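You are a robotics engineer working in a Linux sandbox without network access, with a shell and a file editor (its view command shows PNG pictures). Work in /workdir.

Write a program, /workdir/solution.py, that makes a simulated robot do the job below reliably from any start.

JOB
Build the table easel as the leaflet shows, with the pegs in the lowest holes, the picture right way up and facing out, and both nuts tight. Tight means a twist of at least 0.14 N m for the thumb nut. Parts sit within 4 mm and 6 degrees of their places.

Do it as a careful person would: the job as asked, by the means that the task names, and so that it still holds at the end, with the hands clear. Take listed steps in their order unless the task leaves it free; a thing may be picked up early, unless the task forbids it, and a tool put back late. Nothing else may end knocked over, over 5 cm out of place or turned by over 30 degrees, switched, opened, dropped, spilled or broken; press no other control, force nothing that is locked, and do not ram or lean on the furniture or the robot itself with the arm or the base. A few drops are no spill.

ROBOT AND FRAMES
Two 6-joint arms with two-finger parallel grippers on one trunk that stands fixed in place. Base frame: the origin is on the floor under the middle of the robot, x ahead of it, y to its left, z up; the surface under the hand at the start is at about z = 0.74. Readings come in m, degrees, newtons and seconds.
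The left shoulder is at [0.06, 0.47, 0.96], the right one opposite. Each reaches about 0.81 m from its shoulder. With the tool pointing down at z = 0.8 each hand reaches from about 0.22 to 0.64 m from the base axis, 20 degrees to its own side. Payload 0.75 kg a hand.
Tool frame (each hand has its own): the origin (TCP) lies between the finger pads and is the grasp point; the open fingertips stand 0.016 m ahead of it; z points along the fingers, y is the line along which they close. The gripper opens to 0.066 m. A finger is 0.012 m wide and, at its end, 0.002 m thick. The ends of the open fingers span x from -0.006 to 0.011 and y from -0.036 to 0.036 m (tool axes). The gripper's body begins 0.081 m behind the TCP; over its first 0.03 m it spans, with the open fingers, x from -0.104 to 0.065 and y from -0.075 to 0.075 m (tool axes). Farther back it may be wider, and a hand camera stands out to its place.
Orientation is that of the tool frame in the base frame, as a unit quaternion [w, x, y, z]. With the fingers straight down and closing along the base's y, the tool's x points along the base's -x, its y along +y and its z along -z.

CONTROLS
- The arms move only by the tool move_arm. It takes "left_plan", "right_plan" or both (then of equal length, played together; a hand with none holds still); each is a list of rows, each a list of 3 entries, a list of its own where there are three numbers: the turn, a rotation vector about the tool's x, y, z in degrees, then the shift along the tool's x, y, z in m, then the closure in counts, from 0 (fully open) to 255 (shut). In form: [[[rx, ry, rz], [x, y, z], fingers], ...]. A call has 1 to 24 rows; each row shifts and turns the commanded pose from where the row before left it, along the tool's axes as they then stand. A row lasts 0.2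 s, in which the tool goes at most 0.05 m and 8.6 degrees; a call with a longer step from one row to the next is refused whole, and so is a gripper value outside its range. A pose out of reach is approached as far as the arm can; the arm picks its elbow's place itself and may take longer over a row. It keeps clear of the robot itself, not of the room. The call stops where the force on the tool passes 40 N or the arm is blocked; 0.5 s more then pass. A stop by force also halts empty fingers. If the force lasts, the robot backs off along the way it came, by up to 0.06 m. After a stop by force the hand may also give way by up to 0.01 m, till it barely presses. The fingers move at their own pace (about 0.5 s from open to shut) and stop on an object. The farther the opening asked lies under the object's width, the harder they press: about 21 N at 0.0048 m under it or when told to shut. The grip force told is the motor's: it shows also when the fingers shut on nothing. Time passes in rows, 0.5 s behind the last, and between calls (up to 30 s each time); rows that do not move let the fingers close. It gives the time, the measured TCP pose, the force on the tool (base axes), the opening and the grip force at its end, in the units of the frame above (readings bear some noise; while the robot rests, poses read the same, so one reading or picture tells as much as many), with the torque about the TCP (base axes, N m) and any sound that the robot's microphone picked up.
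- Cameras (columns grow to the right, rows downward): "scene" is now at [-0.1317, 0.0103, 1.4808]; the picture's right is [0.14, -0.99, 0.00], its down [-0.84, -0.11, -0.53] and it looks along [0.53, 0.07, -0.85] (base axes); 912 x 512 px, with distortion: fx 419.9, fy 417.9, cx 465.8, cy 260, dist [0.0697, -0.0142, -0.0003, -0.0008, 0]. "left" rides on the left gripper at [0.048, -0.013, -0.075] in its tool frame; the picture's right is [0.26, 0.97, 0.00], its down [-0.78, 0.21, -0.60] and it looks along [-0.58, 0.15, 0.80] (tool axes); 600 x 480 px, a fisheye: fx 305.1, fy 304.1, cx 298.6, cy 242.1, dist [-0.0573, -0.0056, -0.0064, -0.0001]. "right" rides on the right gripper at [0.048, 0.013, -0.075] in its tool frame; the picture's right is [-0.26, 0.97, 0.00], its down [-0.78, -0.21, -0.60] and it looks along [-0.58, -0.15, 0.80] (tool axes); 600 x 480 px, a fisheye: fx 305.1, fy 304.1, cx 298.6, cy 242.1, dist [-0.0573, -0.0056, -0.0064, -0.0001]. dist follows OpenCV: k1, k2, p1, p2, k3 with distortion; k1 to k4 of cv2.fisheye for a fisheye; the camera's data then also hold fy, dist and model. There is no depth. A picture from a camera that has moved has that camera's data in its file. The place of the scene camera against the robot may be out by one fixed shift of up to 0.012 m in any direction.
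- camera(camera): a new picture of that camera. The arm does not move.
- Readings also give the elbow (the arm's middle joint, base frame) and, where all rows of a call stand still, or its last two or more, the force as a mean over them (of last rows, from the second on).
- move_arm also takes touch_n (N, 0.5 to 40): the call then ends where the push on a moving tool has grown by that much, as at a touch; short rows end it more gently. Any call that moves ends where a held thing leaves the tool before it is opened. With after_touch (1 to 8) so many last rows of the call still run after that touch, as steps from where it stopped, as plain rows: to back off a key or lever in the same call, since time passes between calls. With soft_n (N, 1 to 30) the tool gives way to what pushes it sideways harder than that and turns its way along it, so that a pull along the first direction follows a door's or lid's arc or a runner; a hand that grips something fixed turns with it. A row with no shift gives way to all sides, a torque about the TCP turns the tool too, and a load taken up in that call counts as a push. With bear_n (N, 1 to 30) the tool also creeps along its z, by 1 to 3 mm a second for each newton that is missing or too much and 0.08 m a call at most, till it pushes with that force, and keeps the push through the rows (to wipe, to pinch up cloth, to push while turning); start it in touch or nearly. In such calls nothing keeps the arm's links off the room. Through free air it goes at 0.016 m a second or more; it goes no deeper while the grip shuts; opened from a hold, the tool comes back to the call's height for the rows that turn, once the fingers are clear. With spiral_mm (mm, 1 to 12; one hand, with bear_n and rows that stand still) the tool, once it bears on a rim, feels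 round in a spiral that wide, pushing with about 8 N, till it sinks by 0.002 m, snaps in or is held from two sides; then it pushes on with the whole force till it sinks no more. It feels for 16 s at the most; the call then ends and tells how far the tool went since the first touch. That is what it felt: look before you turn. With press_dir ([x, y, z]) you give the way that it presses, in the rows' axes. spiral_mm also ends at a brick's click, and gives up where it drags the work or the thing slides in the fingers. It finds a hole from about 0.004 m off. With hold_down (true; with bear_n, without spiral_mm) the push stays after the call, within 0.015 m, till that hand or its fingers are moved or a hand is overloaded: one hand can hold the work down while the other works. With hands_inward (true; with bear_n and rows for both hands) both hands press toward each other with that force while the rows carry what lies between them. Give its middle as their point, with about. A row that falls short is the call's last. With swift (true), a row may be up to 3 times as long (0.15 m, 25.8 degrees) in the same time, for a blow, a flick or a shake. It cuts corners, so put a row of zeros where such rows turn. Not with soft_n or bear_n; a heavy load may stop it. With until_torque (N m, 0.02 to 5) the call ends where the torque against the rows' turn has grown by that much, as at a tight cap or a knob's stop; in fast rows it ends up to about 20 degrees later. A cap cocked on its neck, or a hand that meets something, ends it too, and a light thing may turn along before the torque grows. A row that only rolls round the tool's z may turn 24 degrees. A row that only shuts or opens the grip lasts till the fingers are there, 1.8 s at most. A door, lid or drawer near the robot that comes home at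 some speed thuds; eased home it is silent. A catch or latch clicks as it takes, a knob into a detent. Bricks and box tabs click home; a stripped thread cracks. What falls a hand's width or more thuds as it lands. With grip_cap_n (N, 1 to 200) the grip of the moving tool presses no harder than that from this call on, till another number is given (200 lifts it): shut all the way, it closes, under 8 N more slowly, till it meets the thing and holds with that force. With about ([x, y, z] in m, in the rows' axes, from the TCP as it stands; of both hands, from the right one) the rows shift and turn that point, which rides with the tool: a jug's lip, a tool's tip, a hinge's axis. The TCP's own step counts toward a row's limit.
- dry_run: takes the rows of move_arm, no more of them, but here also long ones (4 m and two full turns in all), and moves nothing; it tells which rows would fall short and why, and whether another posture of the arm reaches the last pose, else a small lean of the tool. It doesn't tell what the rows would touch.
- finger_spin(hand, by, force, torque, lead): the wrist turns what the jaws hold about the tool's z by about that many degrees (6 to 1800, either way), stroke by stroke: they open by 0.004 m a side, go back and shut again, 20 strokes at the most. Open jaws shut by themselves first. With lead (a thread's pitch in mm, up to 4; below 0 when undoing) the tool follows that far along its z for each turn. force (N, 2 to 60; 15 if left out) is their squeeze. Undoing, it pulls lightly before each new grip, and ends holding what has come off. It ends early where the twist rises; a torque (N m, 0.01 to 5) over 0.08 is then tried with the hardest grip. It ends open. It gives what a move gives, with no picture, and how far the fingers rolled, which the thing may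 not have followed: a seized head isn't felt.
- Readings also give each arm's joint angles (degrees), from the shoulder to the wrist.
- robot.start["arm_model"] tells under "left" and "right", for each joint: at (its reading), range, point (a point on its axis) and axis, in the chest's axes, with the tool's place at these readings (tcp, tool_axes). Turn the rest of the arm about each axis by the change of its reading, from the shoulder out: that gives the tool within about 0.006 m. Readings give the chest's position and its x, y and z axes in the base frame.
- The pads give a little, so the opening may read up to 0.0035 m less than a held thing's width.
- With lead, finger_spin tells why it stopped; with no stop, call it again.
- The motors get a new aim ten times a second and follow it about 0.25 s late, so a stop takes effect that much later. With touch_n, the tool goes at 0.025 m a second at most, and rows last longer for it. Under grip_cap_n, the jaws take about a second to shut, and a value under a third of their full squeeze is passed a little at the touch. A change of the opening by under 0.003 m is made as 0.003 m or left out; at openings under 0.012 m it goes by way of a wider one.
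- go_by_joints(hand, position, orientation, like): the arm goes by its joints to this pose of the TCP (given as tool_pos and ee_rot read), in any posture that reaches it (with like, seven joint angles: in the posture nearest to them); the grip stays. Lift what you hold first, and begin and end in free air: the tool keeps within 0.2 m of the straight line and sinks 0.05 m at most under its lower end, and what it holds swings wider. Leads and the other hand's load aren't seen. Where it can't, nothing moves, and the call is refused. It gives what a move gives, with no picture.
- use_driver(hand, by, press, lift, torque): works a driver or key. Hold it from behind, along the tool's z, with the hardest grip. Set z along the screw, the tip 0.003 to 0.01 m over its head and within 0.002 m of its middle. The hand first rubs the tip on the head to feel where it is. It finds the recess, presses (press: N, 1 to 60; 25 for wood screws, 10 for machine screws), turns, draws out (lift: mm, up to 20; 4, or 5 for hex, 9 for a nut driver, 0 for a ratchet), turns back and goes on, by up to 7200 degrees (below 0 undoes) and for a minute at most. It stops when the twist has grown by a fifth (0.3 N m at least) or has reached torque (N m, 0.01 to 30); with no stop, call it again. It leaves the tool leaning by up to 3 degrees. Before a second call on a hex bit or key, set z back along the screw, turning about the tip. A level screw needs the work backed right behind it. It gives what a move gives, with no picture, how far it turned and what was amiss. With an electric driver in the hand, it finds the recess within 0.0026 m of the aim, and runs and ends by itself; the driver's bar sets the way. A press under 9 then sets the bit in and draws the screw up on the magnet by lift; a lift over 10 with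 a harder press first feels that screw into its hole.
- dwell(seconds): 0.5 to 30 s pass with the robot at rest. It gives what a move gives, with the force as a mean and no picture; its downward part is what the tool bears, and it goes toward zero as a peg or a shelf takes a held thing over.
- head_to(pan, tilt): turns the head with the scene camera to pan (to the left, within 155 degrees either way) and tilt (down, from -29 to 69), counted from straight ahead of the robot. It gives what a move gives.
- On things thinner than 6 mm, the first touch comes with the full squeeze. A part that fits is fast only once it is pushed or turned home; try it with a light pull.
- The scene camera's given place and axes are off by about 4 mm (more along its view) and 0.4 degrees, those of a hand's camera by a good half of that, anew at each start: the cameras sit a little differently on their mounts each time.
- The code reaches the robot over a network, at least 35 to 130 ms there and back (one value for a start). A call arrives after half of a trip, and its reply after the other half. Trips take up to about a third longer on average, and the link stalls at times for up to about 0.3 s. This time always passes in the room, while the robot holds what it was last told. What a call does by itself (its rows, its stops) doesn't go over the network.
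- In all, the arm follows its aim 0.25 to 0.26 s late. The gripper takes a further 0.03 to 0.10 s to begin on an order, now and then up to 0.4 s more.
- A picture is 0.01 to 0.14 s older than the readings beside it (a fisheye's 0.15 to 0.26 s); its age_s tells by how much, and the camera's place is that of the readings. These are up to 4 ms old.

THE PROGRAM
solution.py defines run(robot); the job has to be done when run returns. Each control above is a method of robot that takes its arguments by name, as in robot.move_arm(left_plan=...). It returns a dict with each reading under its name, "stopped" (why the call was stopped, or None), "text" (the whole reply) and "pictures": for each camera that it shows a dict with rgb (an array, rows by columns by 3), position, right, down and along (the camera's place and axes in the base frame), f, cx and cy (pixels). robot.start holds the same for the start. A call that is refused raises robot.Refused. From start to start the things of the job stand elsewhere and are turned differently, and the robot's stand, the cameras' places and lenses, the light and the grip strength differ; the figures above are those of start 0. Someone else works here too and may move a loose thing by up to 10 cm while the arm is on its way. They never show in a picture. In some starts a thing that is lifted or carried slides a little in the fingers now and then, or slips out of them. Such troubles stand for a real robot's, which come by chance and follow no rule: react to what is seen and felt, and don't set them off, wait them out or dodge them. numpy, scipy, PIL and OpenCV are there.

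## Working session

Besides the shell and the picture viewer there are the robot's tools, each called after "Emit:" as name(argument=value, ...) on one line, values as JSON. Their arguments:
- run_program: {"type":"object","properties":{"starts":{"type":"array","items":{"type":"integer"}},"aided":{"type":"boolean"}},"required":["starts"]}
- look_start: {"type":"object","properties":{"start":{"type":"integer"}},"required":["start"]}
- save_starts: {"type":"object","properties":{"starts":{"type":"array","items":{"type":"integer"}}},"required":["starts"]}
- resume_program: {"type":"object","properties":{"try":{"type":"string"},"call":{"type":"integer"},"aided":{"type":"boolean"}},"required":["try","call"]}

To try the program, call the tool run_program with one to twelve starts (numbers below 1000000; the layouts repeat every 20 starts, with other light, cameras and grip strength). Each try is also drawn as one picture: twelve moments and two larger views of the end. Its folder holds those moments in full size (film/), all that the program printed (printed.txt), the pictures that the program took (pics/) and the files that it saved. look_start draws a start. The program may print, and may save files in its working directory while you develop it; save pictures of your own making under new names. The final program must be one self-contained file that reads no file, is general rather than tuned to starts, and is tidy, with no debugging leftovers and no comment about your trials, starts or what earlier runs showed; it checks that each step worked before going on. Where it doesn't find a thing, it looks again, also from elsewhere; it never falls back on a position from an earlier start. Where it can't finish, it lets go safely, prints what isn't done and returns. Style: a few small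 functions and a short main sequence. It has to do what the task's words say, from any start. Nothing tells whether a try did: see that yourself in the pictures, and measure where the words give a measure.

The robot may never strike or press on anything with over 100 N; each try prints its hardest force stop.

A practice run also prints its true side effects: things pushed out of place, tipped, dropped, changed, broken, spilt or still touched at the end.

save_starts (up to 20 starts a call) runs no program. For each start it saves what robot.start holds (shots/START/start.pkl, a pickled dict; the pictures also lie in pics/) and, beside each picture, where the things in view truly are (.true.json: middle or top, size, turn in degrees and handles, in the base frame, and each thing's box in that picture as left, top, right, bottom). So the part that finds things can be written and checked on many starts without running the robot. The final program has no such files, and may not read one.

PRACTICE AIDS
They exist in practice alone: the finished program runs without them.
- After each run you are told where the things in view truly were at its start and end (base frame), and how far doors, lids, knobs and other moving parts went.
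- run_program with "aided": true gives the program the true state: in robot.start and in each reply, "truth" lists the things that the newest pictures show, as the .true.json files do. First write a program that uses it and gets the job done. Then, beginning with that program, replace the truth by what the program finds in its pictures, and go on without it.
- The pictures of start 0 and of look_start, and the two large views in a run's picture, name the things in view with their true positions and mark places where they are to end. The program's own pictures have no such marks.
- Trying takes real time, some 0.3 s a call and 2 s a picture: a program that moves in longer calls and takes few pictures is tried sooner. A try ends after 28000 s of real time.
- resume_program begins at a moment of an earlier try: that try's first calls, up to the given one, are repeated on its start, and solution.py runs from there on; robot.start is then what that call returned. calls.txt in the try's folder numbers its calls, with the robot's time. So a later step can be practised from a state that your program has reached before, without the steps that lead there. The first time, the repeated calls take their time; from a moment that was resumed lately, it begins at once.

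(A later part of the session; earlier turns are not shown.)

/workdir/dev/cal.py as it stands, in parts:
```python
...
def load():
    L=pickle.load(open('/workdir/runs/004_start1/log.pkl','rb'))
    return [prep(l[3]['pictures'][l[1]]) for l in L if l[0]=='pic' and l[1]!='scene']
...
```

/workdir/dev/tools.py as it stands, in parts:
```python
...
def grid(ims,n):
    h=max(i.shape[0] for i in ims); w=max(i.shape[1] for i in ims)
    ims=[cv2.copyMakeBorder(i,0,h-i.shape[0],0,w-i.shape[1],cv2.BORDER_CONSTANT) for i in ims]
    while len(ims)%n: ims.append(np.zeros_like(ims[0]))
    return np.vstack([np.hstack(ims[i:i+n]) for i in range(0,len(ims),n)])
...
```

```bash
cd /workdir; cat dev/vis0.py; cat dev/cal.py; cat dev/tools.py
```

```text
from kin import *
from scipy.spatial import ConvexHull
from itertools import product, combinations
def box(x,y,z): return np.array(list(product(x,y,z)),float)
def ring(r,z,n=24):
    a=np.arange(n)*2*np.pi/n; return np.c_[r*np.cos(a),r*np.sin(a),np.full(n,z)]
def drum(r,z0,z1,n=24,r1=None): return np.vstack([ring(r,z0,n),ring(r1 or r,z1,n)])
def square(s,z): return np.array([[s,s,2*z],[-s,s,2*z],[-s,-s,2*z],[s,-s,2*z]])/2
class Shape:
    def __init__(s,solids,holes=(),step=3.):
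        s.V=np.vstack(list(solids)+list(holes)); E=[]; s.planes=[]; s.solids=solids; o=0
        for V in solids:
            H=ConvexHull(V); s.planes.append(np.unique(H.equations.round(5),axis=0))
            for f,g in ((f,g) for f in range(len(H.simplices)) for g in H.neighbors[f] if g>f):
                a,b=H.equations[[f,g],:3]
                if a@b<0.999:
                    i,j=np.intersect1d(H.simplices[f],H.simplices[g]); E.append((o+i,o+j,a,b,1 if a@b>0.8 else 0))
            o+=len(V)
        for V in holes:
            n=unit(np.cross(V[1]-V[0],V[2]-V[1]))
            E+=[(o+i,o+(i+1)%len(V),n,n,2) for i in range(len(V))]; o+=len(V)
        rows=[]
        for i,j,a,b,k in E:
            n=max(1,round(norm(s.V[j]-s.V[i])/(step/2 if k==2 else step)))
            rows+=[(i,j,(m+0.5)/n,*a,*b,k,m) for m in range(n)]
        R=np.array(rows); s.i,s.j,s.t,s.A,s.B,s.kind=R[:,0].astype(int),R[:,1].astype(int),R[:,2:3],R[:,3:6],R[:,6:9],R[:,9]
        s.P=s.points(s.V); s.T=s.V[s.j]-s.V[s.i]; s.T/=norm(s.T,axis=1)[:,None]
        inside=sum(((s.P@Q[:,:3].T+Q[:,3]).max(1)<0.2).astype(int) for Q in s.planes)
        s.ok=(inside<=1)|(s.kind==2)
    def points(s,V): return V[s.i]+s.t*(V[s.j]-V[s.i])
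def hidden(P,C,planes,margin=-0.4):
    out=np.zeros(len(P),bool)
    for Q in planes:
        a=Q[:,:3]@C+Q[:,3]-margin; b=P@Q[:,:3].T+Q[:,3]-margin
        with np.errstate(all='ignore'): t=a/(a-b)
        lo=np.where((a>0),np.where(b<0,t,2),0).max(1); hi=np.where((a<=0)&(b>0),t,1).min(1)
        out|=lo<hi
    return out
def project(p,P):
    d=p['dist']
    if p['model']=='fisheye':
        r=np.hypot(P[...,0],P[...,1])+1e-9; t=np.arctan2(r,P[...,2]); t=np.minimum(t,1.35); t2=t*t
        k=t*(1+t2*(d[0]+t2*(d[1]+t2*(d[2]+t2*d[3]))))/r; u,v=P[...,0]*k,P[...,1]*k
    else:
        x,y=P[...,0]/P[...,2],P[...,1]/P[...,2]; r2=x*x+y*y; k=1+r2*(d[0]+r2*(d[1]+r2*d[4]))
        u=x*k+2*d[2]*x*y+d[3]*(r2+2*x*x); v=y*k+d[2]*(r2+2*y*y)+2*d[3]*x*y
    return np.stack([p['f']*u+p['cx'],p['fy']*v+p['cy']],-1)
def campose(p): return pose(np.array(p['position'])*1000,np.array([p['right'],p['down'],p['along']]).T)
def sample(img,U):
    U=U.astype(np.float32); return cv2.remap(img,U[...,0],U[...,1],cv2.INTER_LINEAR,borderMode=cv2.BORDER_REPLICATE)
def prep(p):
    img=(p["rgb"].astype(np.float32)/255)**1.8
    p['img']=cv2.GaussianBlur(img,(0,0),0.7)
    dark=(cv2.GaussianBlur(p['rgb'],(0,0),1).max(2)<60).astype(np.uint8)
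    n,lab=cv2.connectedComponents(cv2.morphologyEx(dark,cv2.MORPH_OPEN,np.ones((7,7))))
    m=np.isin(lab,[l for l in (lab[-1,0],lab[-1,-1],lab[0,0],lab[0,-1]) if l]) if p['model']=='fisheye' else dark*0
    p['mask']=cv2.dilate(m.astype(np.uint8),np.ones((9,9))).astype(np.float32)
    return p
def visible(p,C,S,T,scene):
    c=at(inv(T),C[:3,3]); a=((c-S.P)*S.A).sum(1); b=((c-S.P)*S.B).sum(1); dist=norm(c-S.P,axis=1)
    ok=S.ok&np.where(S.kind==1,a*b<0,np.maximum(a,b)>0.1*dist)
    idx=np.flatnonzero(ok); M=inv(C)@T; Pc=at(M,S.P[idx]); U=project(p,Pc); h,w=p['rgb'].shape[:2]
    ok=(U[:,0]>4)&(U[:,0]<w-5)&(U[:,1]>4)&(U[:,1]<h-5)&(Pc[:,2]>0.4*norm(Pc,axis=1))
    idx,U=idx[ok],U[ok]
    if len(idx): idx=idx[sample(p['mask'],U[None])[0]<0.5]
    for S2,T2 in scene:
        if len(idx):
            K=inv(T2); idx=idx[~hidden(at(K@T,S.P[idx]),at(K,C[:3,3]),S2.planes)]
    return idx
def profile(p,U,N,r):
    o=np.arange(-r-1.5,r+2); Tn=N[:,::-1]*[1,-1]
    v=sum(sample(p['img'],U[:,None]+o[:,None]*N[:,None]+k*Tn[:,None]) for k in(-1.2,0,1.2))/3
    return norm(np.diff(v,axis=1),axis=2)
def nearest_edge(p,U,N,r):
    g=profile(p,U,N,r); a,b,c=g[:,:-2],g[:,1:-1],g[:,2:]
    off=np.arange(-r,r+1)+np.clip(0.5*(a-c)/np.minimum(a-2*b+c,-1e-6),-.5,.5)
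    s=np.where((b>=a)&(b>c)&(b>0.015),b/(b+0.05)*np.exp(-(off/r)**2),0); k=s.argmax(1); i=np.arange(len(U))
    return off[i,k],np.where(s[i,k]>0,b[i,k]/(b[i,k]+0.05),0)
def step(d): return pose(d[:3],rot(d[3:]))
from vis0 import *
from tools import grid
import json,os,sys
np.set_printoptions(precision=2,suppress=True,linewidth=200)
D0=dict(rw=90,rh=30,fx0=-110,fx1=-52,fz0=5,fz1=22,px=-80,pr=23.5,bx=30,bz=51,bw=18,bd=45,lean=10,ms=17.5,my=60,mx=0,rx0=86,rx1=110,rz0=5,rz1=24,
 ul=250,ut=232,uw=5,sr=2.5,h1=65,hs=25,hr=3,
 lt=17,lh=11.5,ls=17.5,llw=5,ly=60,ct=14,ch=9.5,cs=17.5,clw=5,cy=60,hy=60,hh=3.5,
 r1x=50,r2x=-90,rrw=6,rry=45,rrh=12,phx0=43,phx1=57,phy=50,phh=40,kx0=105,kx1=116,ky=60,kh=12,hrx=12,hry=35,hrw=5,
 pk=20,pkr=8,pr2=2.5,nz=6,nr=14,nh=2.7,nc=8,potr=23,potr0=21.5,bt=9)
def model(d):
    g=type('G',(),d); M={}
    beam=pose((g.bx,0,g.bz),rot(Y*g.lean))
    M['base']=([box((-115,115),(s*g.rw,s*110),(0,g.rh)) for s in(1,-1)]+[box((g.fx0,g.fx1),(-g.rw,g.rw),(g.fz0,g.fz1)),box((g.rx0,g.rx1),(-g.rw,g.rw),(g.rz0,g.rz1)),at(beam,box((-g.bw,g.bw),(-g.rw,g.rw),(-g.bd,0)))],
       [ring(g.pr,g.fz1)+(g.px,0,0)]+[at(beam,square(g.ms,0)+(g.mx,s*g.my,0)) for s in(1,-1)],pose((30,0,0)))
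    up=([np.vstack([box((-8,8),(-8,8),(0,g.ut)),square(2*g.uw,g.ul)]),drum(g.sr,g.ul,272,12)],[at(pose((0,0,g.h1+k*g.hs),rot(Y*90)),ring(g.hr,8,12)) for k in range(3)])
    for k,y in enumerate((165,215)): M['up%d'%k]=(*up,pose((125,y,20),rot(Y*-90)))
    M['ledge']=([box((-26.5,26.5),(-105,105),(0,g.lt)),box((-26.5,-26.5+g.llw),(-105,105),(g.lt,25))],[square(g.ls,g.lt)+(g.lh,s*g.ly,0) for s in(1,-1)],pose((-96,-265,0)))
    M['clamp']=([box((-24.5,24.5),(-85,85),(20-g.ct,20)),box((-24.5,-24.5+g.clw),(-85,85),(0,20-g.ct))],[square(g.cs,20)+(g.ch,s*g.cy,0) for s in(1,-1)],pose((-12,-265,3)))
    M['rail']=([box((-11,11),(-80,80),(0,12))],[ring(g.hh,12,12)+(0,s*g.hy,0) for s in(1,-1)],pose((60,-265,9)))
    M['canvas']=([box((-7.5,7.5),(-89,89),(0,127))],[],pose((125,-265,0)))
    M['board']=([box((-160,160),(-400,400),(-g.bt,0))]+[box((x-g.rrw,x+g.rrw),(190-g.rry,190+g.rry),(0.5,g.rrh)) for x in(g.r1x,g.r2x)]+[box((g.phx0,g.phx1),(315-g.phy,315+g.phy),(0.5,g.phh)),box((g.kx0,g.kx1),(-265-g.ky,-265+g.ky),(0.5,g.kh))]+[box((60-g.hrx,60+g.hrx),(-265+s*g.hry-g.hrw,-265+s*g.hry+g.hrw),(0.5,9)) for s in(1,-1)],[],pose())
    for k,y in enumerate((287,343)): M['peg%d'%k]=([drum(g.pkr,-21.5,g.pk-21.5),drum(g.pr2,g.pk-21.5,21.5,12)],[],pose((39,y,28),rot(Y*86)))
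    for k,c in enumerate(((-120,299,0),(-44,364,0))): M['nut%d'%k]=([drum(g.nr,g.nz,15),drum(g.nc,0,g.nz)],[ring(g.nh,15,12)],pose(c))
    M['pot']=([drum(g.potr0,0,46,r1=g.potr)],[],pose((105,397,0)))
    return M
FREE={'base':[.3,.3,.01,.01,.01,.1],'up0':[.2,.3,.3,.1,.02,.3],'up1':[.2,.3,.3,.1,.02,.3],'ledge':[.3,.3,.01,.01,.01,.1],'clamp':[.3,.3,.5,.1,1,.1],'rail':[.3,.3,.3,.1,.1,.1],'canvas':[.5,.3,.01,.01,1,.1],'board':[1e-3]*6,'peg0':[.4,.3,.4,.5,2,.01],'peg1':[.4,.3,.4,.5,2,.01],'nut0':[.4,.4,.01,.01,.01,.01],'nut1':[.4,.4,.01,.01,.01,.01],'pot':[.4,.4,.01,.01,.01,.01]}
ORG=pose((389,-50,749))
def points(p,C,S,T):
    sc=[(S[k],T[k]) for k in S]
    return {k:visible(p,C,S[k],T[k],sc) for k in S}
def uvn(p,M,P,Tn):
    U=project(p,at(M,P)); d=project(p,at(M,P+0.1*Tn))-U; L=norm(d,axis=1); return U,(d/L[:,None])[:,::-1]*[1,-1],L*10
def draw(p,C,S,T,s=2):
    im=cv2.resize(p['rgb'][:,:,::-1],None,fx=s,fy=s,interpolation=cv2.INTER_CUBIC)
    for k,i in points(p,C,S,T).items():
        for u in project(p,at(inv(C)@T[k],S[k].P[i])): cv2.circle(im,tuple(np.round(((u+.5)*s-.5)*4).astype(int)),3,(255,0,255) if k=='board' else (255,0,0),-1,cv2.LINE_AA,2)
    return im[::-1,::-1]
def coarse(p,C,S,T,rng):
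    I=points(p,C,S,T); P=np.vstack([at(T[k],S[k].P[i]) for k,i in I.items()]); Tn=np.vstack([S[k].T[i]@T[k][:3,:3].T for k,i in I.items()])
    sel=rng.permutation(len(P))[:400]; P,Tn=P[sel],Tn[sel]
    gx=cv2.Sobel(p['img'],-1,1,0)/8; gy=cv2.Sobel(p['img'],-1,0,1)/8
    maps=[norm(gx*np.cos(a)+gy*np.sin(a),axis=2).astype(np.float32) for a in np.arange(8)*np.pi/8]
    maps=[m/(m+0.04)*(1-p['mask']) for m in maps]
    U,N,_=uvn(p,inv(C),P,Tn); o=np.round(np.arctan2(N[:,1],N[:,0])/np.pi*8).astype(int)%8
    h,w=maps[0].shape; best=C; sig=np.array([8,8,8,2.5,2.5,2.5]); 
    pop=rng.normal(size=(4000,6))*sig
    for blur,sh in ((5,.35),(3,.2),(2,.1),(1.2,.05),(1,.03)):
        Mp=np.stack([(lambda b:b-cv2.GaussianBlur(b,(0,0),blur*3))(cv2.GaussianBlur(m,(0,0),blur)) for m in maps])
        R=Rotation.from_rotvec(np.radians(pop[:,3:])).as_matrix(); Pc=at(inv(C),P)
        Q=np.einsum('nij,nki->nkj',R,Pc[None]-pop[:,None,:3]); U=np.round(project(p,Q)).astype(int)
        sc=Mp[o[None],U[...,1].clip(0,h-1),U[...,0].clip(0,w-1)].mean(1); top=np.argsort(-sc)[:20]
        best=pop[top[0]]; pop=np.repeat(pop[top],100,0); pop[1:]+=rng.normal(size=(1999,6))*sig*sh
    return C@step(best)
def build(d):
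    M=model(d); return {k:Shape(v[0],v[1]) for k,v in M.items()},{k:ORG@v[2] for k,v in M.items()}
def ba(pics,Cs,d,dT,radii,names):
    for r in radii:
        S,T0=build(d); T={k:T0[k]@step(dT[k]) for k in S}; keys=list(S)
        dV=[]
        for n in names:
            M=model({**d,n:d[n]+0.01}); dV.append({k:(S[k].points(np.vstack(M[k][0]+M[k][1]))-S[k].P)*100 for k in S})
        n0=6*len(pics); n1=n0+6*len(keys); n=n1+len(names); H=np.zeros((n,n)); b=np.zeros(n); res=[]
        for v,(p,C) in enumerate(zip(pics,Cs)):
            for k,i in points(p,C,S,T).items():
                if not len(i): continue
                M=inv(C)@T[k]; P=S[k].P[i]; U,N,L=uvn(p,M,P,S[k].T[i]); e,w=nearest_edge(p,U,N,r)
                Pc=at(M,P); G=np.stack([((project(p,Pc+0.01*a)-U)*N).sum(1)*100 for a in np.eye(3)],1); Gb=G@M[:3,:3]
                J=np.zeros((len(i),n)); J[:,6*v:6*v+6]=-np.c_[G,np.cross(Pc,G)*np.pi/180]; j=n0+6*keys.index(k); J[:,j:j+6]=np.c_[Gb,np.cross(P,Gb)*np.pi/180]
                for m in range(len(names)): J[:,n1+m]=(dV[m][k][i]*Gb).sum(1)
                res.append(e[w>0]); w=w*np.minimum(L*3/5,1)/(1+(e/(r/4))**2)/max(r/4,.5)**2
                H+=J.T@(J*w[:,None]); b+=J.T@(w*e)
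        for v,(p,C) in enumerate(zip(pics,Cs)):
            s=np.array([15,15,15,4,4,4.]); e=inv(C)@campose(p); H[6*v:6*v+6,6*v:6*v+6]+=np.diag(1/s**2); b[6*v:6*v+6]+=np.r_[e[:3,3],turn_of(e)]/s**2
        for j,k in enumerate(keys):
            s=np.array(FREE[k])*.2; j=n0+6*j; H[j:j+6,j:j+6]+=np.diag(1/s**2); b[j:j+6]-=dT[k]/s**2
        H[n1:,n1:]+=np.eye(len(names))*.3
        x=np.linalg.solve(H,b)
        for v in range(len(pics)): Cs[v]=Cs[v]@step(x[6*v:6*v+6])
        for j,k in enumerate(keys): dT[k]=dT[k]+x[n0+6*j:n0+6*j+6]
        for m,nm in enumerate(names): d[nm]+=x[n1+m]
        print(r,np.median(np.abs(np.concatenate(res))),len(np.concatenate(res)),flush=True)
    return S,T
def load():
    L=pickle.load(open('/workdir/runs/004_start1/log.pkl','rb'))
    return [prep(l[3]['pictures'][l[1]]) for l in L if l[0]=='pic' and l[1]!='scene']
if __name__=='__main__':
    pics=load(); d=dict(D0); S,T=build(d); rng=np.random.default_rng(0)
    Cs=[coarse(p,campose(p),S,T,rng) for p in pics]
    dT={k:np.zeros(6) for k in S}
    ba(pics,Cs,d,dT,[8,6,4],[])
    for v,(p,C) in enumerate(zip(pics,Cs)): e=inv(campose(p))@C; print(v,C[:3,3]-campose(p)[:3,3],turn_of(C[:3,:3]@campose(p)[:3,:3].T))
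    pickle.dump((Cs,d,dT),open('/workdir/dev/cal.pkl','wb'))
    cv2.imwrite('/workdir/v/a.png',grid([draw(pics[v],Cs[v],S,T,1.5) for v in (3,6,18,23)],2))
import numpy as np, cv2, json, glob, pickle, sys
sys.path.insert(0,'/workdir/dev')
def loadpic(f):
    d=json.load(open(f.replace('.png','.json'))); d['rgb']=cv2.imread(f)[:,:,::-1].copy(); return d
def proj(p,X):
    X=np.asarray(X,float); d=np.array(p['dist'])
    if p['model']=='fisheye':
        r=np.hypot(X[...,0],X[...,1])+1e-12; t=np.arctan2(r,X[...,2])
        s=t*(1+d[0]*t**2+d[1]*t**4+d[2]*t**6+d[3]*t**8)/r
        u,v=X[...,0]*s,X[...,1]*s
    else:
        x,y=X[...,0]/X[...,2],X[...,1]/X[...,2]; r2=x*x+y*y; k=1+d[0]*r2+d[1]*r2**2+d[4]*r2**3
        u=x*k+2*d[2]*x*y+d[3]*(r2+2*x*x); v=y*k+d[2]*(r2+2*y*y)+2*d[3]*x*y
    return np.stack([p['f']*u+p['cx'],p['fy']*v+p['cy']],-1)
def view(p,target,half,size=700,up=(0,0,1)):
    "pinhole view toward a world point"
    C=np.array([p['right'],p['down'],p['along']]).T
    z=np.array(target)-p['position']; D=np.linalg.norm(z); z/=D
    x=np.cross(z,up); x/=np.linalg.norm(x); y=np.cross(z,x)
    a=np.linspace(-half/D,half/D,size); U,V=np.meshgrid(a,a)
    W=U[...,None]*x+V[...,None]*y+z
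    m=proj(p,W@C).astype(np.float32)
    return cv2.remap(p['rgb'][:,:,::-1],m[...,0],m[...,1],cv2.INTER_CUBIC)
def grid(ims,n):
    h=max(i.shape[0] for i in ims); w=max(i.shape[1] for i in ims)
    ims=[cv2.copyMakeBorder(i,0,h-i.shape[0],0,w-i.shape[1],cv2.BORDER_CONSTANT) for i in ims]
    while len(ims)%n: ims.append(np.zeros_like(ims[0]))
    return np.vstack([np.hstack(ims[i:i+n]) for i in range(0,len(ims),n)])
def ortho(p,z,x0,x1,y0,y1,s=3,C=None,org=(0,0)):
    "top view, x up, y left; mm"
    if C is None:
        C=np.eye(4); C[:3,:3]=np.array([p['right'],p['down'],p['along']]).T; C[:3,3]=np.array(p['position'])*1000
    xs=np.arange(x1,x0,-1/s); ys=np.arange(y1,y0,-1/s); Yy,Xx=np.meshgrid(ys,xs)
    W=np.stack([Xx+org[0],Yy+org[1],np.full_like(Xx,z)],-1)
    m=proj(p,(W-C[:3,3])@C[:3,:3]).astype(np.float32)
    im=cv2.remap(np.ascontiguousarray(p['rgb'][:,:,::-1]),m[...,0],m[...,1],cv2.INTER_CUBIC)
    for x in range(int(np.ceil(x0/20))*20,x1,20):
        v=int((x1-x)*s); cv2.line(im,(0,v),(8,v),(255,0,0),1); cv2.putText(im,str(x),(10,v+4),0,0.4,(255,0,0),1)
        for y in range(int(np.ceil(y0/20))*20,y1,20): cv2.circle(im,(int((y1-y)*s),v),1,(255,0,0),-1)
    for y in range(int(np.ceil(y0/20))*20,y1,20):
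        u=int((y1-y)*s); cv2.line(im,(u,0),(u,8),(255,0,0),1); cv2.putText(im,str(y),(u-12,20),0,0.35,(255,0,0),1)
    return im
def scat(x,y,t,w=300,h=220):
    im=np.full((h,w,3),255,np.uint8); x=np.array(x,float); y=np.array(y,float)
    u=(x-x.min())/(np.ptp(x)+1e-9)*(w-50)+40; v=h-20-(y-y.min())/(np.ptp(y)+1e-9)*(h-45)
    for a,b in zip(u,v): cv2.circle(im,(int(a),int(b)),2,(200,0,0),-1)
    P=lambda s,p: cv2.putText(im,s,p,0,0.38,(0,0,0),1)
    P(t,(60,12)); P('%.1f'%y.max(),(0,28)); P('%.1f'%y.min(),(0,h-20)); P('%.1f'%x.min(),(35,h-4)); P('%.1f'%x.max(),(w-40,h-4))
    cv2.rectangle(im,(0,0),(w-1,h-1),(180,180,180)); return im
```

View /workdir/start0/pics/000_scene.png

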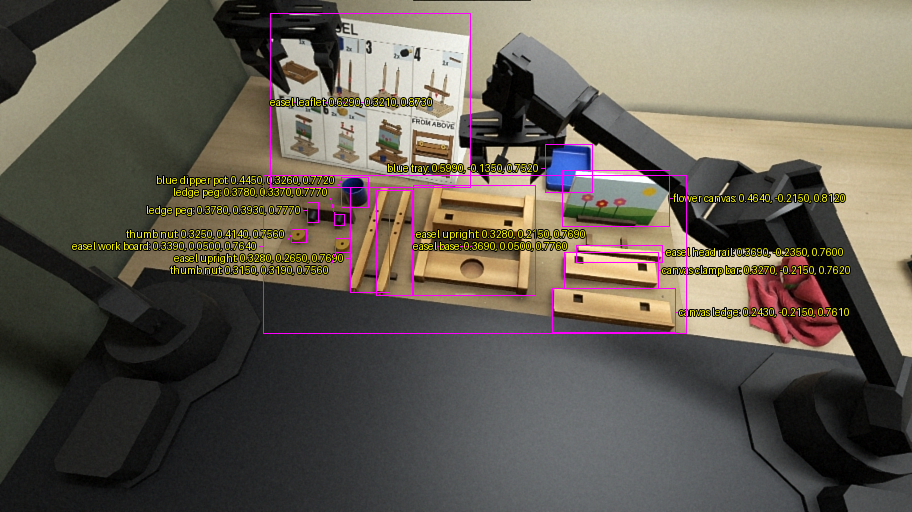

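```bash
cd /workdir; cat dev/x4.py; head -c 2500 layouts.txt; ls runs/003_start0/pics runs/004_start1/pics | head -80; cat shots/1/pics/000_scene.true.json | head -c 1500; python -c "
import pickle
d=pickle.load(open('dev/cal_2.2.pkl','rb'))
print({k:round(float(v),2) for k,v in d[1].items()})
print(d[2])"
```

```text
def run(robot):
    L,R=A(robot,'left'),A(robot,'right')
    rng=np.random.default_rng(1)
    park={'left':pose((300,480,1000),ori()),'right':pose((300,-480,1000),ori())}
    for a in (L,R): a.jump(park[a.h])
    for a in (L,R):
        s=-SIDE[a.h]; n=0; q=a.q
        while n<42:
            tgt=np.array([rng.uniform(330,480),-50+s*rng.uniform(-60,230),770])
            Rr=ori(-s*rng.uniform(-30,110),rng.uniform(0,45),rng.uniform(-40,40))
            T=pose(tgt-Rr[:,2]*rng.uniform(90,280),Rr); qn=ik(a.h,T,q)
            if qn is None or T[2,3]<(860 if T[1,3]>-130 else 920) or qn[2]<35 or (qn<LOW+15).any() or (qn>HIGH-15).any() or qn[4]<20 or T[0,3]<260: continue
            n+=1
            if n%6==0:
                for sg in (1,-1):
                    a.go(pose((0,0,20))@fk(a.h,qn+sg*np.array([4,-1,-1,8,-3,8]))); a.go(T,still=2); a.shot()
            else: a.go(T,still=2); a.shot()
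            q=qn
        a.go(park[a.h])
    LOG.append(('mark',0,0,0))
    L.go(pose((380,30,1000),ori(-40,50)))
    for g in (0,60,120,180,220,255):
        L.g=g; L.go(L.cmd,still=4); L.show(); L.shot()
    L.g=0; L.go(pose((380,120,950),ori(-90,0)))
    R.go(pose((380,-130,960),ori(90,50)),still=2)
    for yaw in (-90,-135,-180,-45,0,45):
        L.go(pose((380,120,950),ori(yaw,0)),still=2); R.shot(); LOG.append(('other',0,0,L.r))
    pickle.dump(LOG,open('log.pkl','wb'))
== 0 [0.339, 0.05, 0.764] -90.0 [0.8, 0.32, 0.049]
   blue dipper pot    [0.106, 0.276, 0.772] 108.0 0 [0.047, 0.046, 0.046] 
   blue tray          [0.26, -0.185, 0.752] -90.0 0 [0.1, 0.13, 0.025] 
   canvas clamp bar   [-0.012, -0.265, 0.762] -90.0 0 [0.17, 0.049, 0.02] 
   canvas ledge       [-0.096, -0.265, 0.761] -90.0 0 [0.21, 0.053, 0.025] 
   easel base         [0.03, 0.0, 0.776] -90.0 0 [0.22, 0.23, 0.054] 
   easel head rail    [0.03, -0.285, 0.76] 92.0 90 [0.16, 0.022, 0.012] 
   easel leaflet      [0.29, 0.271, 0.873] -95.0 0 [0.42, 0.193, 0.265] 
   easel upright      [-0.011, 0.165, 0.769] -90.0 90 [0.016, 0.016, 0.272] 
   easel upright      [-0.011, 0.215, 0.769] -90.0 90 [0.016, 0.016, 0.272] 
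   flower canvas      [0.125, -0.265, 0.812] -90.0 0 [0.178, 0.015, 0.127] 
   ledge peg          [0.039, 0.287, 0.777] -90.0 94 [0.016, 0.016, 0.043] 
   ledge peg          [0.039, 0.343, 0.777] -90.0 94 [0.016, 0.016, 0.043] 
   thumb nut          [-0.024, 0.269, 0.756] 177.0 0 [0.028, 0.028, 0.015] 
   thumb nut          [-0.014, 0.364, 0.756] 87.0 0 [0.028, 0.028, 0.015] 
== 1 [0.389, -0.05, 0.764] -90.0 [0.8, 0.32, 0.049]
   blue dipper pot    [0.105, 0.397, 0.772] -179.0 0 [0.047, 0.046, 0.046] 
   blue tray          [0.26, -0.185, 0.752] -90.0 0 [0.1, 0.13, 0.025] 
   canvas clamp bar   [-0.012, -0.265, 0.762] -90.0 0 [0.17, 0.049, 0.02] 
   canvas ledge       [-0.096, -0.265, 0.761] -90.0 0 [0.21, 0.053, 0.025] 
   easel base         [0.03, 0.0, 0.776] -90.0 0 [0.22, 0.23, 0.054] 
   easel head rail    [0.06, -0.265, 0.764] -90.0 0 [0.16, 0.022, 0.012] 
   easel leaflet      [0.293, 0.295, 0.873] -95.0 0 [0.42, 0.193, 0.265] 
   easel upright      [-0.011, 0.165, 0.769] -90.0 90 [0.016, 0.016, 0.272] 
   easel upright      [-0.011, 0.215, 0.769] -90.0 90 [0.016, 0.016, 0.272] 
   flower canvas      [0.125, -0.265, 0.812] -90.0 0 [0.178, 0.015, 0.127] 
   ledge peg          [0.039, 0.287, 0.777] -90.0 94 [0.016, 0.016, 0.043] 
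   ledge peg          [0.039, 0.343, 0.777] -90.0 94 [0.016, 0.016, 0.043] 
   thumb nut          [-0.12, 0.299, 0.756] 131.0 0 [0.028, 0.028, 0.015] 
   thumb nut          [-0.044, 0.364, 0.756] -112.0 0 [0.028, 0.028, 0.015] 
== 2 [0.339, -0.05, 0.764] -90.0 [0.8, 0.32, 0.049]
   blue dipper pot    [0.128, 0.351, 0.772] 24.0 0 [0.047, 0.046, 0.046] 
   blue tray          [0.26, -0.185, 0.752] -90.0 0 [0.1, 0.13, 0.025] 
   canvas clamp bar   [-0.012, -0.265, 0.762] -90.0 0 [0.17, 0.049, 0.02] 
   canvas ledge       [-0.runs/003_start0/pics:
000_left.json
000_left.png
000_right.json
000_right.png
000_scene.json
000_scene.png
003_left.json
003_left.png
006_left.json
006_left.png
008_left.json
008_left.png
010_left.json
010_left.png
012_left.json
012_left.png
015_left.json
015_left.png
017_left.json
017_left.png
020_scene.json
020_scene.png

runs/004_start1/pics:
000_left.json
000_left.png
000_right.json
000_right.png
000_scene.json
000_scene.png
003_left.json
003_left.png
005_left.json
005_left.png
008_left.json
008_left.png
010_left.json
010_left.png
012_left.json
012_left.png
015_left.json
015_left.png
017_left.json
017_left.png
019_left.json
019_left.png
022_left.json
022_left.png
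024_left.json
024_left.png
026_left.json
026_left.png
029_left.json
029_left.png
031_left.json
031_left.png
034_left.json
034_left.png
036_left.json
036_left.png
039_left.json
039_left.png
041_left.json
041_left.png
045_right.json
045_right.png
047_right.json
047_right.png
050_right.json
050_right.png
052_right.json
052_right.png
054_right.json
054_right.png
057_right.json
057_right.png
059_right.json
059_right.png
061_right.json
{"time_s": 0.0, "things": [{"name": "easel upright", "centre": [0.378, 0.115, 0.769], "size": [0.016, 0.016, 0.272], "yaw": -90.0, "tilt": 90, "foot_top_z": [0.761, 0.777], "box": [457, 190, 482, 277]}, {"name": "ledge peg", "centre": [0.428, 0.293, 0.777], "size": [0.016, 0.016, 0.043], "yaw": -90.0, "tilt": 94, "foot_top_z": [0.767, 0.786], "box": [402, 202, 410, 211]}, {"name": "easel upright", "centre": [0.378, 0.165, 0.769], "size": [0.016, 0.016, 0.272], "yaw": -90.0, "tilt": 90, "foot_top_z": [0.761, 0.777], "box": [437, 187, 464, 273]}, {"name": "ledge peg", "centre": [0.428, 0.237, 0.777], "size": [0.016, 0.016, 0.043], "yaw": -90.0, "tilt": 94, "foot_top_z": [0.767, 0.786], "box": [423, 206, 430, 215]}, {"name": "canvas ledge", "centre": [0.293, -0.315, 0.761], "size": [0.21, 0.053, 0.025], "yaw": -90.0, "tilt": 0, "foot_top_z": [0.749, 0.774], "box": [598, 274, 703, 315]}, {"name": "flower canvas", "centre": [0.514, -0.315, 0.812], "size": [0.178, 0.015, 0.127], "yaw": -90.0, "tilt": 0, "foot_top_z": [0.749, 0.876], "box": [605, 178, 708, 229]}, {"name": "canvas clamp bar", "centre": [0.377, -0.315, 0.762], "size": [0.17, 0.049, 0.02], "yaw": -90.0, "tilt": 0, "foot_top_z": [0.752, 0.772], "box": [608, 245, 688, 278]}, {"name": "easel head rail", "centre": [0.449, -0.315, 0.764], "size": [0.16, 0.022, 0.012], "yaw": -90.0, "tilt": 0,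 "foot_top_z": [0.758, 0.77], "box": [610, 227, 680, 248]}, {"name": "blue dipper pot", "centre": [0.494, 0.347, 0.772], "size": [0.04{'rw': 90.35, 'rh': 29.0, 'fx0': -110.23, 'fx1': -50.2, 'fz0': 0.48, 'fz1': 20.75, 'px': -80.19, 'pr': 23.37, 'bx': 16.32, 'bz': 51.45, 'bw': 20.05, 'bd': 45.48, 'lean': 8.08, 'ms': 16.86, 'my': 60.24, 'mx': 0.07, 'rx0': 85.64, 'rx1': 110.11, 'rz0': 4.48, 'rz1': 23.38, 'ul': 250.39, 'ut': 238.37, 'uw': 4.83, 'sr': 2.87, 'h1': 66.75, 'hs': 25.06, 'hr': 3.19, 'lt': 15.86, 'lh': 10.33, 'ls': 17.43, 'llw': 6.47, 'ly': 60.09, 'ct': 13.37, 'ch': 8.5, 'cs': 17.46, 'clw': 6.08, 'cy': 60.12, 'hy': 60.14, 'hh': 4.22, 'r1x': 60.18, 'r2x': -80.25, 'rrw': 5.9, 'rry': 44.76, 'rrh': 11.71, 'phx0': 36.98, 'phx1': 53.0, 'phy': 49.59, 'phh': 40.13, 'kx0': 108.53, 'kx1': 116.03, 'ky': 60.05, 'kh': 14.0, 'hrx': 14.37, 'hry': 35.03, 'hrw': 5.83, 'pk': 17.59, 'pkr': 7.56, 'pr2': 1.57, 'nz': 5.15, 'nr': 13.92, 'nh': 3.27, 'nc': 8.12, 'potr': 23.32, 'potr0': 21.14, 'bt': 10.73}
{'base': array([-1.03331436e-02, -2.63061663e-01,  4.56879977e-04, -1.02879752e-04,
       -3.90784233e-04, -4.89283838e-02]), 'up0': array([ 0.05546976,  0.27822727,  0.07015388, -0.03044868,  0.00193741,
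        0.09106465]), 'up1': array([ 0.07500527,  0.27797934,  0.09039599, -0.04660796,  0.00221831,
        0.10579243]), 'ledge': array([-5.28128268e-03, -1.46330332e-01, -3.60203076e-04,  2.62769186e-04,
       -1.80421048e-05, -2.84879233e-02]), 'clamp': array([ 0.22988161, -0.16532929, -0.06911896,  0.00243686, -0.0960177 ,
        0.00402502]), 'rail': array([-0.03935538, -0.18249245,  0.06000554, -0.0110713 ,  0.0019715 ,
        0.00540689]), 'canvas': array([ 2.32667477e-01, -2.80352525e-02, -7.85374861e-05, -8.80457128e-05,
       -2.55377540e-01, -2.34403827e-04]), 'board': array([-2.64630116e-07, -3.64762618e-06, -3.16139319e-06, -2.12261476e-05,
        1.39025752e-05, -1.99180932e-05]), 'peg0': array([ 9.00226559e-02,  3.91068877e-02,  2.79063695e-02,  1.68240063e-02,
       -3.92846278e-01, -7.43675056e-07]), 'peg1': array([ 4.55937074e-04,  2.02965303e-02, -1.86857542e-02,  8.91228188e-03,
       -5.75066080e-02, -1.85463106e-07]), 'nut0': array([-1.71484445e-01,  2.53194104e-01, -1.08990871e-04, -4.92997817e-05,
       -2.74315373e-05,  1.29797947e-07]), 'nut1': array([-6.57337477e-02,  3.55283955e-01, -1.85293056e-05, -6.78599886e-05,
       -8.54851051e-06,  2.26535789e-07]), 'pot': array([ 8.95198061e-02,  2.74240585e-01,  1.18072501e-04, -1.04179450e-04,
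       -8.10836290e-06,  1.02984868e-06])}
```

View /workdir/v/b.png

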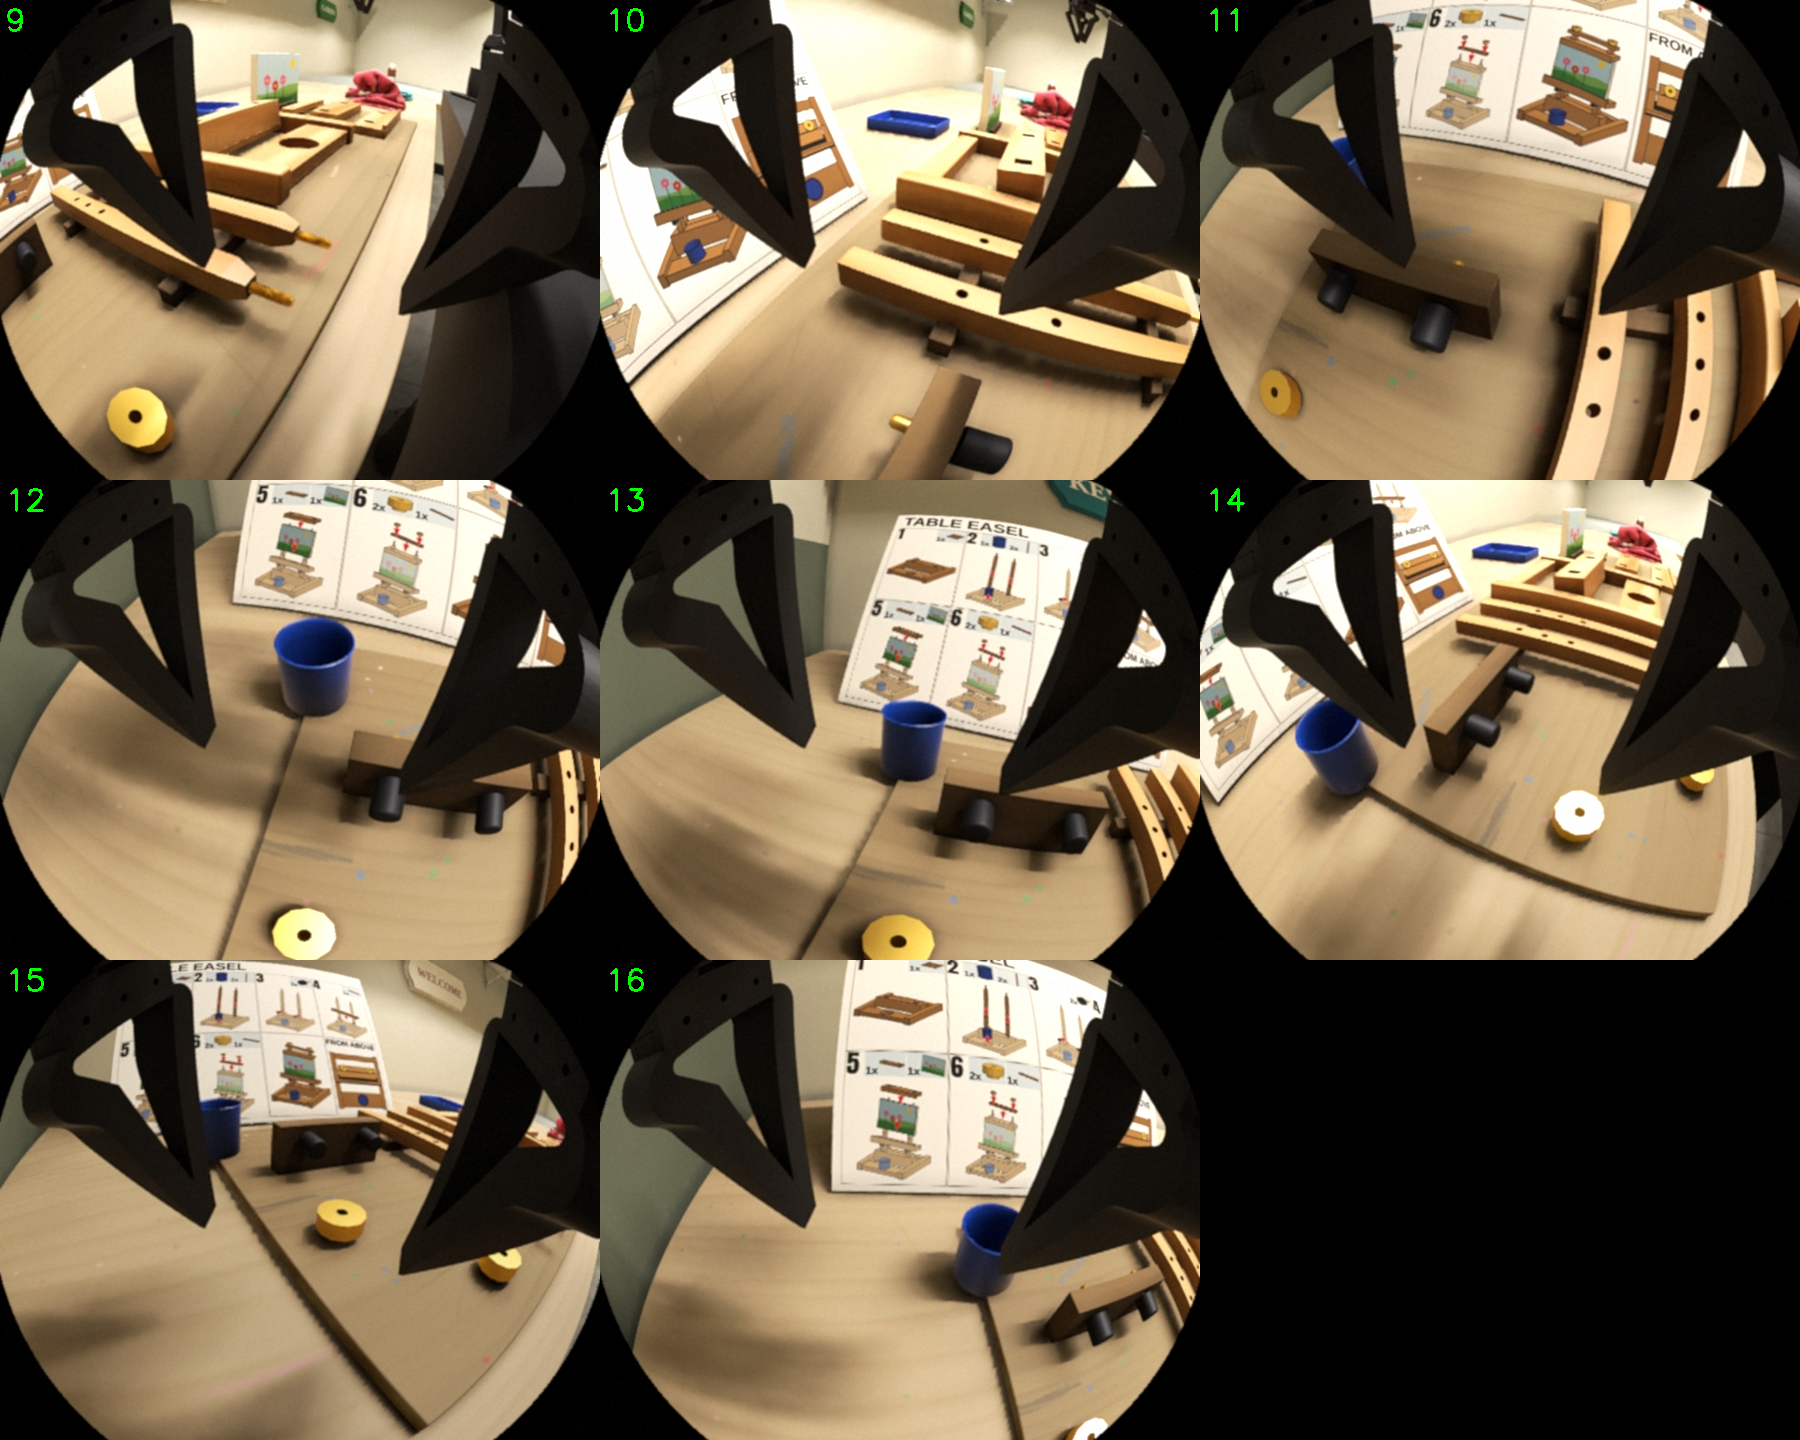

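```bash
cd /workdir/dev; cat k2.py k4.py; cat > g1.py <<'E'
from vis0 import *
from tools import grid
L=pickle.load(open('/workdir/runs/006_start1/log.pkl','rb'))
i=[k for k,l in enumerate(L) if l[0]=='mark'][0]
P=[l for l in L[i:] if l[0]=='pic']
ims=[cv2.resize((255*(l[3]['pictures'][l[1]]['rgb'][::-1,::-1,::-1]/255)**0.6).astype(np.uint8),None,fx=1,fy=1) for l in P]
cv2.imwrite('/workdir/v/a.png',grid([ims[k] for k in (0,3,5,6,7,8,9,10,11)],3))
print(P[0][3]['pictures']['left'].keys())
E
python g1.py
```

```text
from cal import *
L=pickle.load(open('/workdir/runs/006_start1/log.pkl','rb')); m=[l[0] for l in L].index('mark')
_,d,dT=pickle.load(open('cal_2.2.pkl','rb')); S,T=build(d); rng=np.random.default_rng(0)
out=[]; corr={'left':pose(),'right':pose()}; off={'left':np.array([1,.6,0,-3,-.5,-1.2]),'right':np.array([3,-.7,1,-6,-2,.3])}
import io,contextlib
for i,l in enumerate(L[:m]):
    if l[0]=='pic':
        h=l[1]; p=prep(dict(l[3]['pictures'][h])); r=l[2]; q=ik(h,tool(r,h),joints(r,h))
        C=fk(h,q+off[h])@inv(fk(h,q))@campose(p)
        Cs=[coarse(p,C,S,T,rng)]
        with contextlib.redirect_stdout(io.StringIO()) as f: ba([p],Cs,dict(d),dict(dT),[6,4,3,2,2],[])
        s=f.getvalue().split('\n')[-2].split()
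        out.append((h,r,campose(p),Cs[0],float(s[1]),int(s[2]),L[i-1][2]))
pickle.dump(out,open('k2.pkl','wb'))
print([(round(o[4],2),o[5]) for o in out])
ims=[l[3]['pictures'][l[1]]['rgb'][::-1,::-1,::-1] for l in L[m:] if l[0]=='pic']
cv2.imwrite('../v/a.png',grid(ims,3))
exec(open('k3.py').read().split('for h in SIDE:')[0])
for h in SIDE:
    d=[x for x in D if x[0]==h]
    Ms=[inv(fk(h,joints(x[1],h)))@x[2] for x in d]; M=pose(np.mean([m[:3,3] for m in Ms],0),Rotation.from_matrix([m[:3,:3] for m in Ms]).mean().as_matrix())
    Qj=np.array([joints(x[1],h) for x in d]); Q=np.array([ik(h,x[2]@inv(M),q) for x,q in zip(d,Qj)])
    Qc=np.array([ik(h,x[6],q) for x,q in zip(d,Q)]); G=np.array([grav(h,q) for q in Q]); dirs=np.sign(np.diff(Qj,axis=0,prepend=Qj[:1]))
    FE={'off':np.ones_like(Q),'grav':G,'sg':np.tanh(G/.05),'cmd':Qc-Q,'dir':dirs,'lin':Q/57,'sin2':np.sin(2*np.radians(Q)),'cos2':np.cos(2*np.radians(Q))}
    for use in (['off'],['off','grav'],['off','grav','sg'],['off','grav','cmd'],['off','grav','dir'],['off','grav','lin'],['off','grav','sg','cmd','dir','lin','sin2','cos2']):
        def res(x):
            dq=sum(FE[u]*x[9+6*i:15+6*i] for i,u in enumerate(use)); out=[]
            for q,e,o in zip(Q,dq,d):
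                E=inv(pose(x[6:9])@fk(h,q+e)@M@step(x[:6]))@o[3]; out.append(np.r_[E[:3,3],turn_of(E)*4])
            return np.r_[np.ravel(out),x*.1]
        s=least_squares(res,np.zeros(9+6*len(use)),loss='soft_l1'); E=s.fun[:6*len(Q)].reshape(-1,6)/[1,1,1,4,4,4]
        print(h,use,'rms',E.std(0),'he',s.x[:6],'base',s.x[6:9]); 
        for i,u in enumerate(use): print('      ',u,s.x[9+6*i:15+6*i])
dict_keys(['position', 'right', 'down', 'along', 'f', 'cx', 'cy', 'fy', 'dist', 'model', 'age_s', 'rgb'])
```

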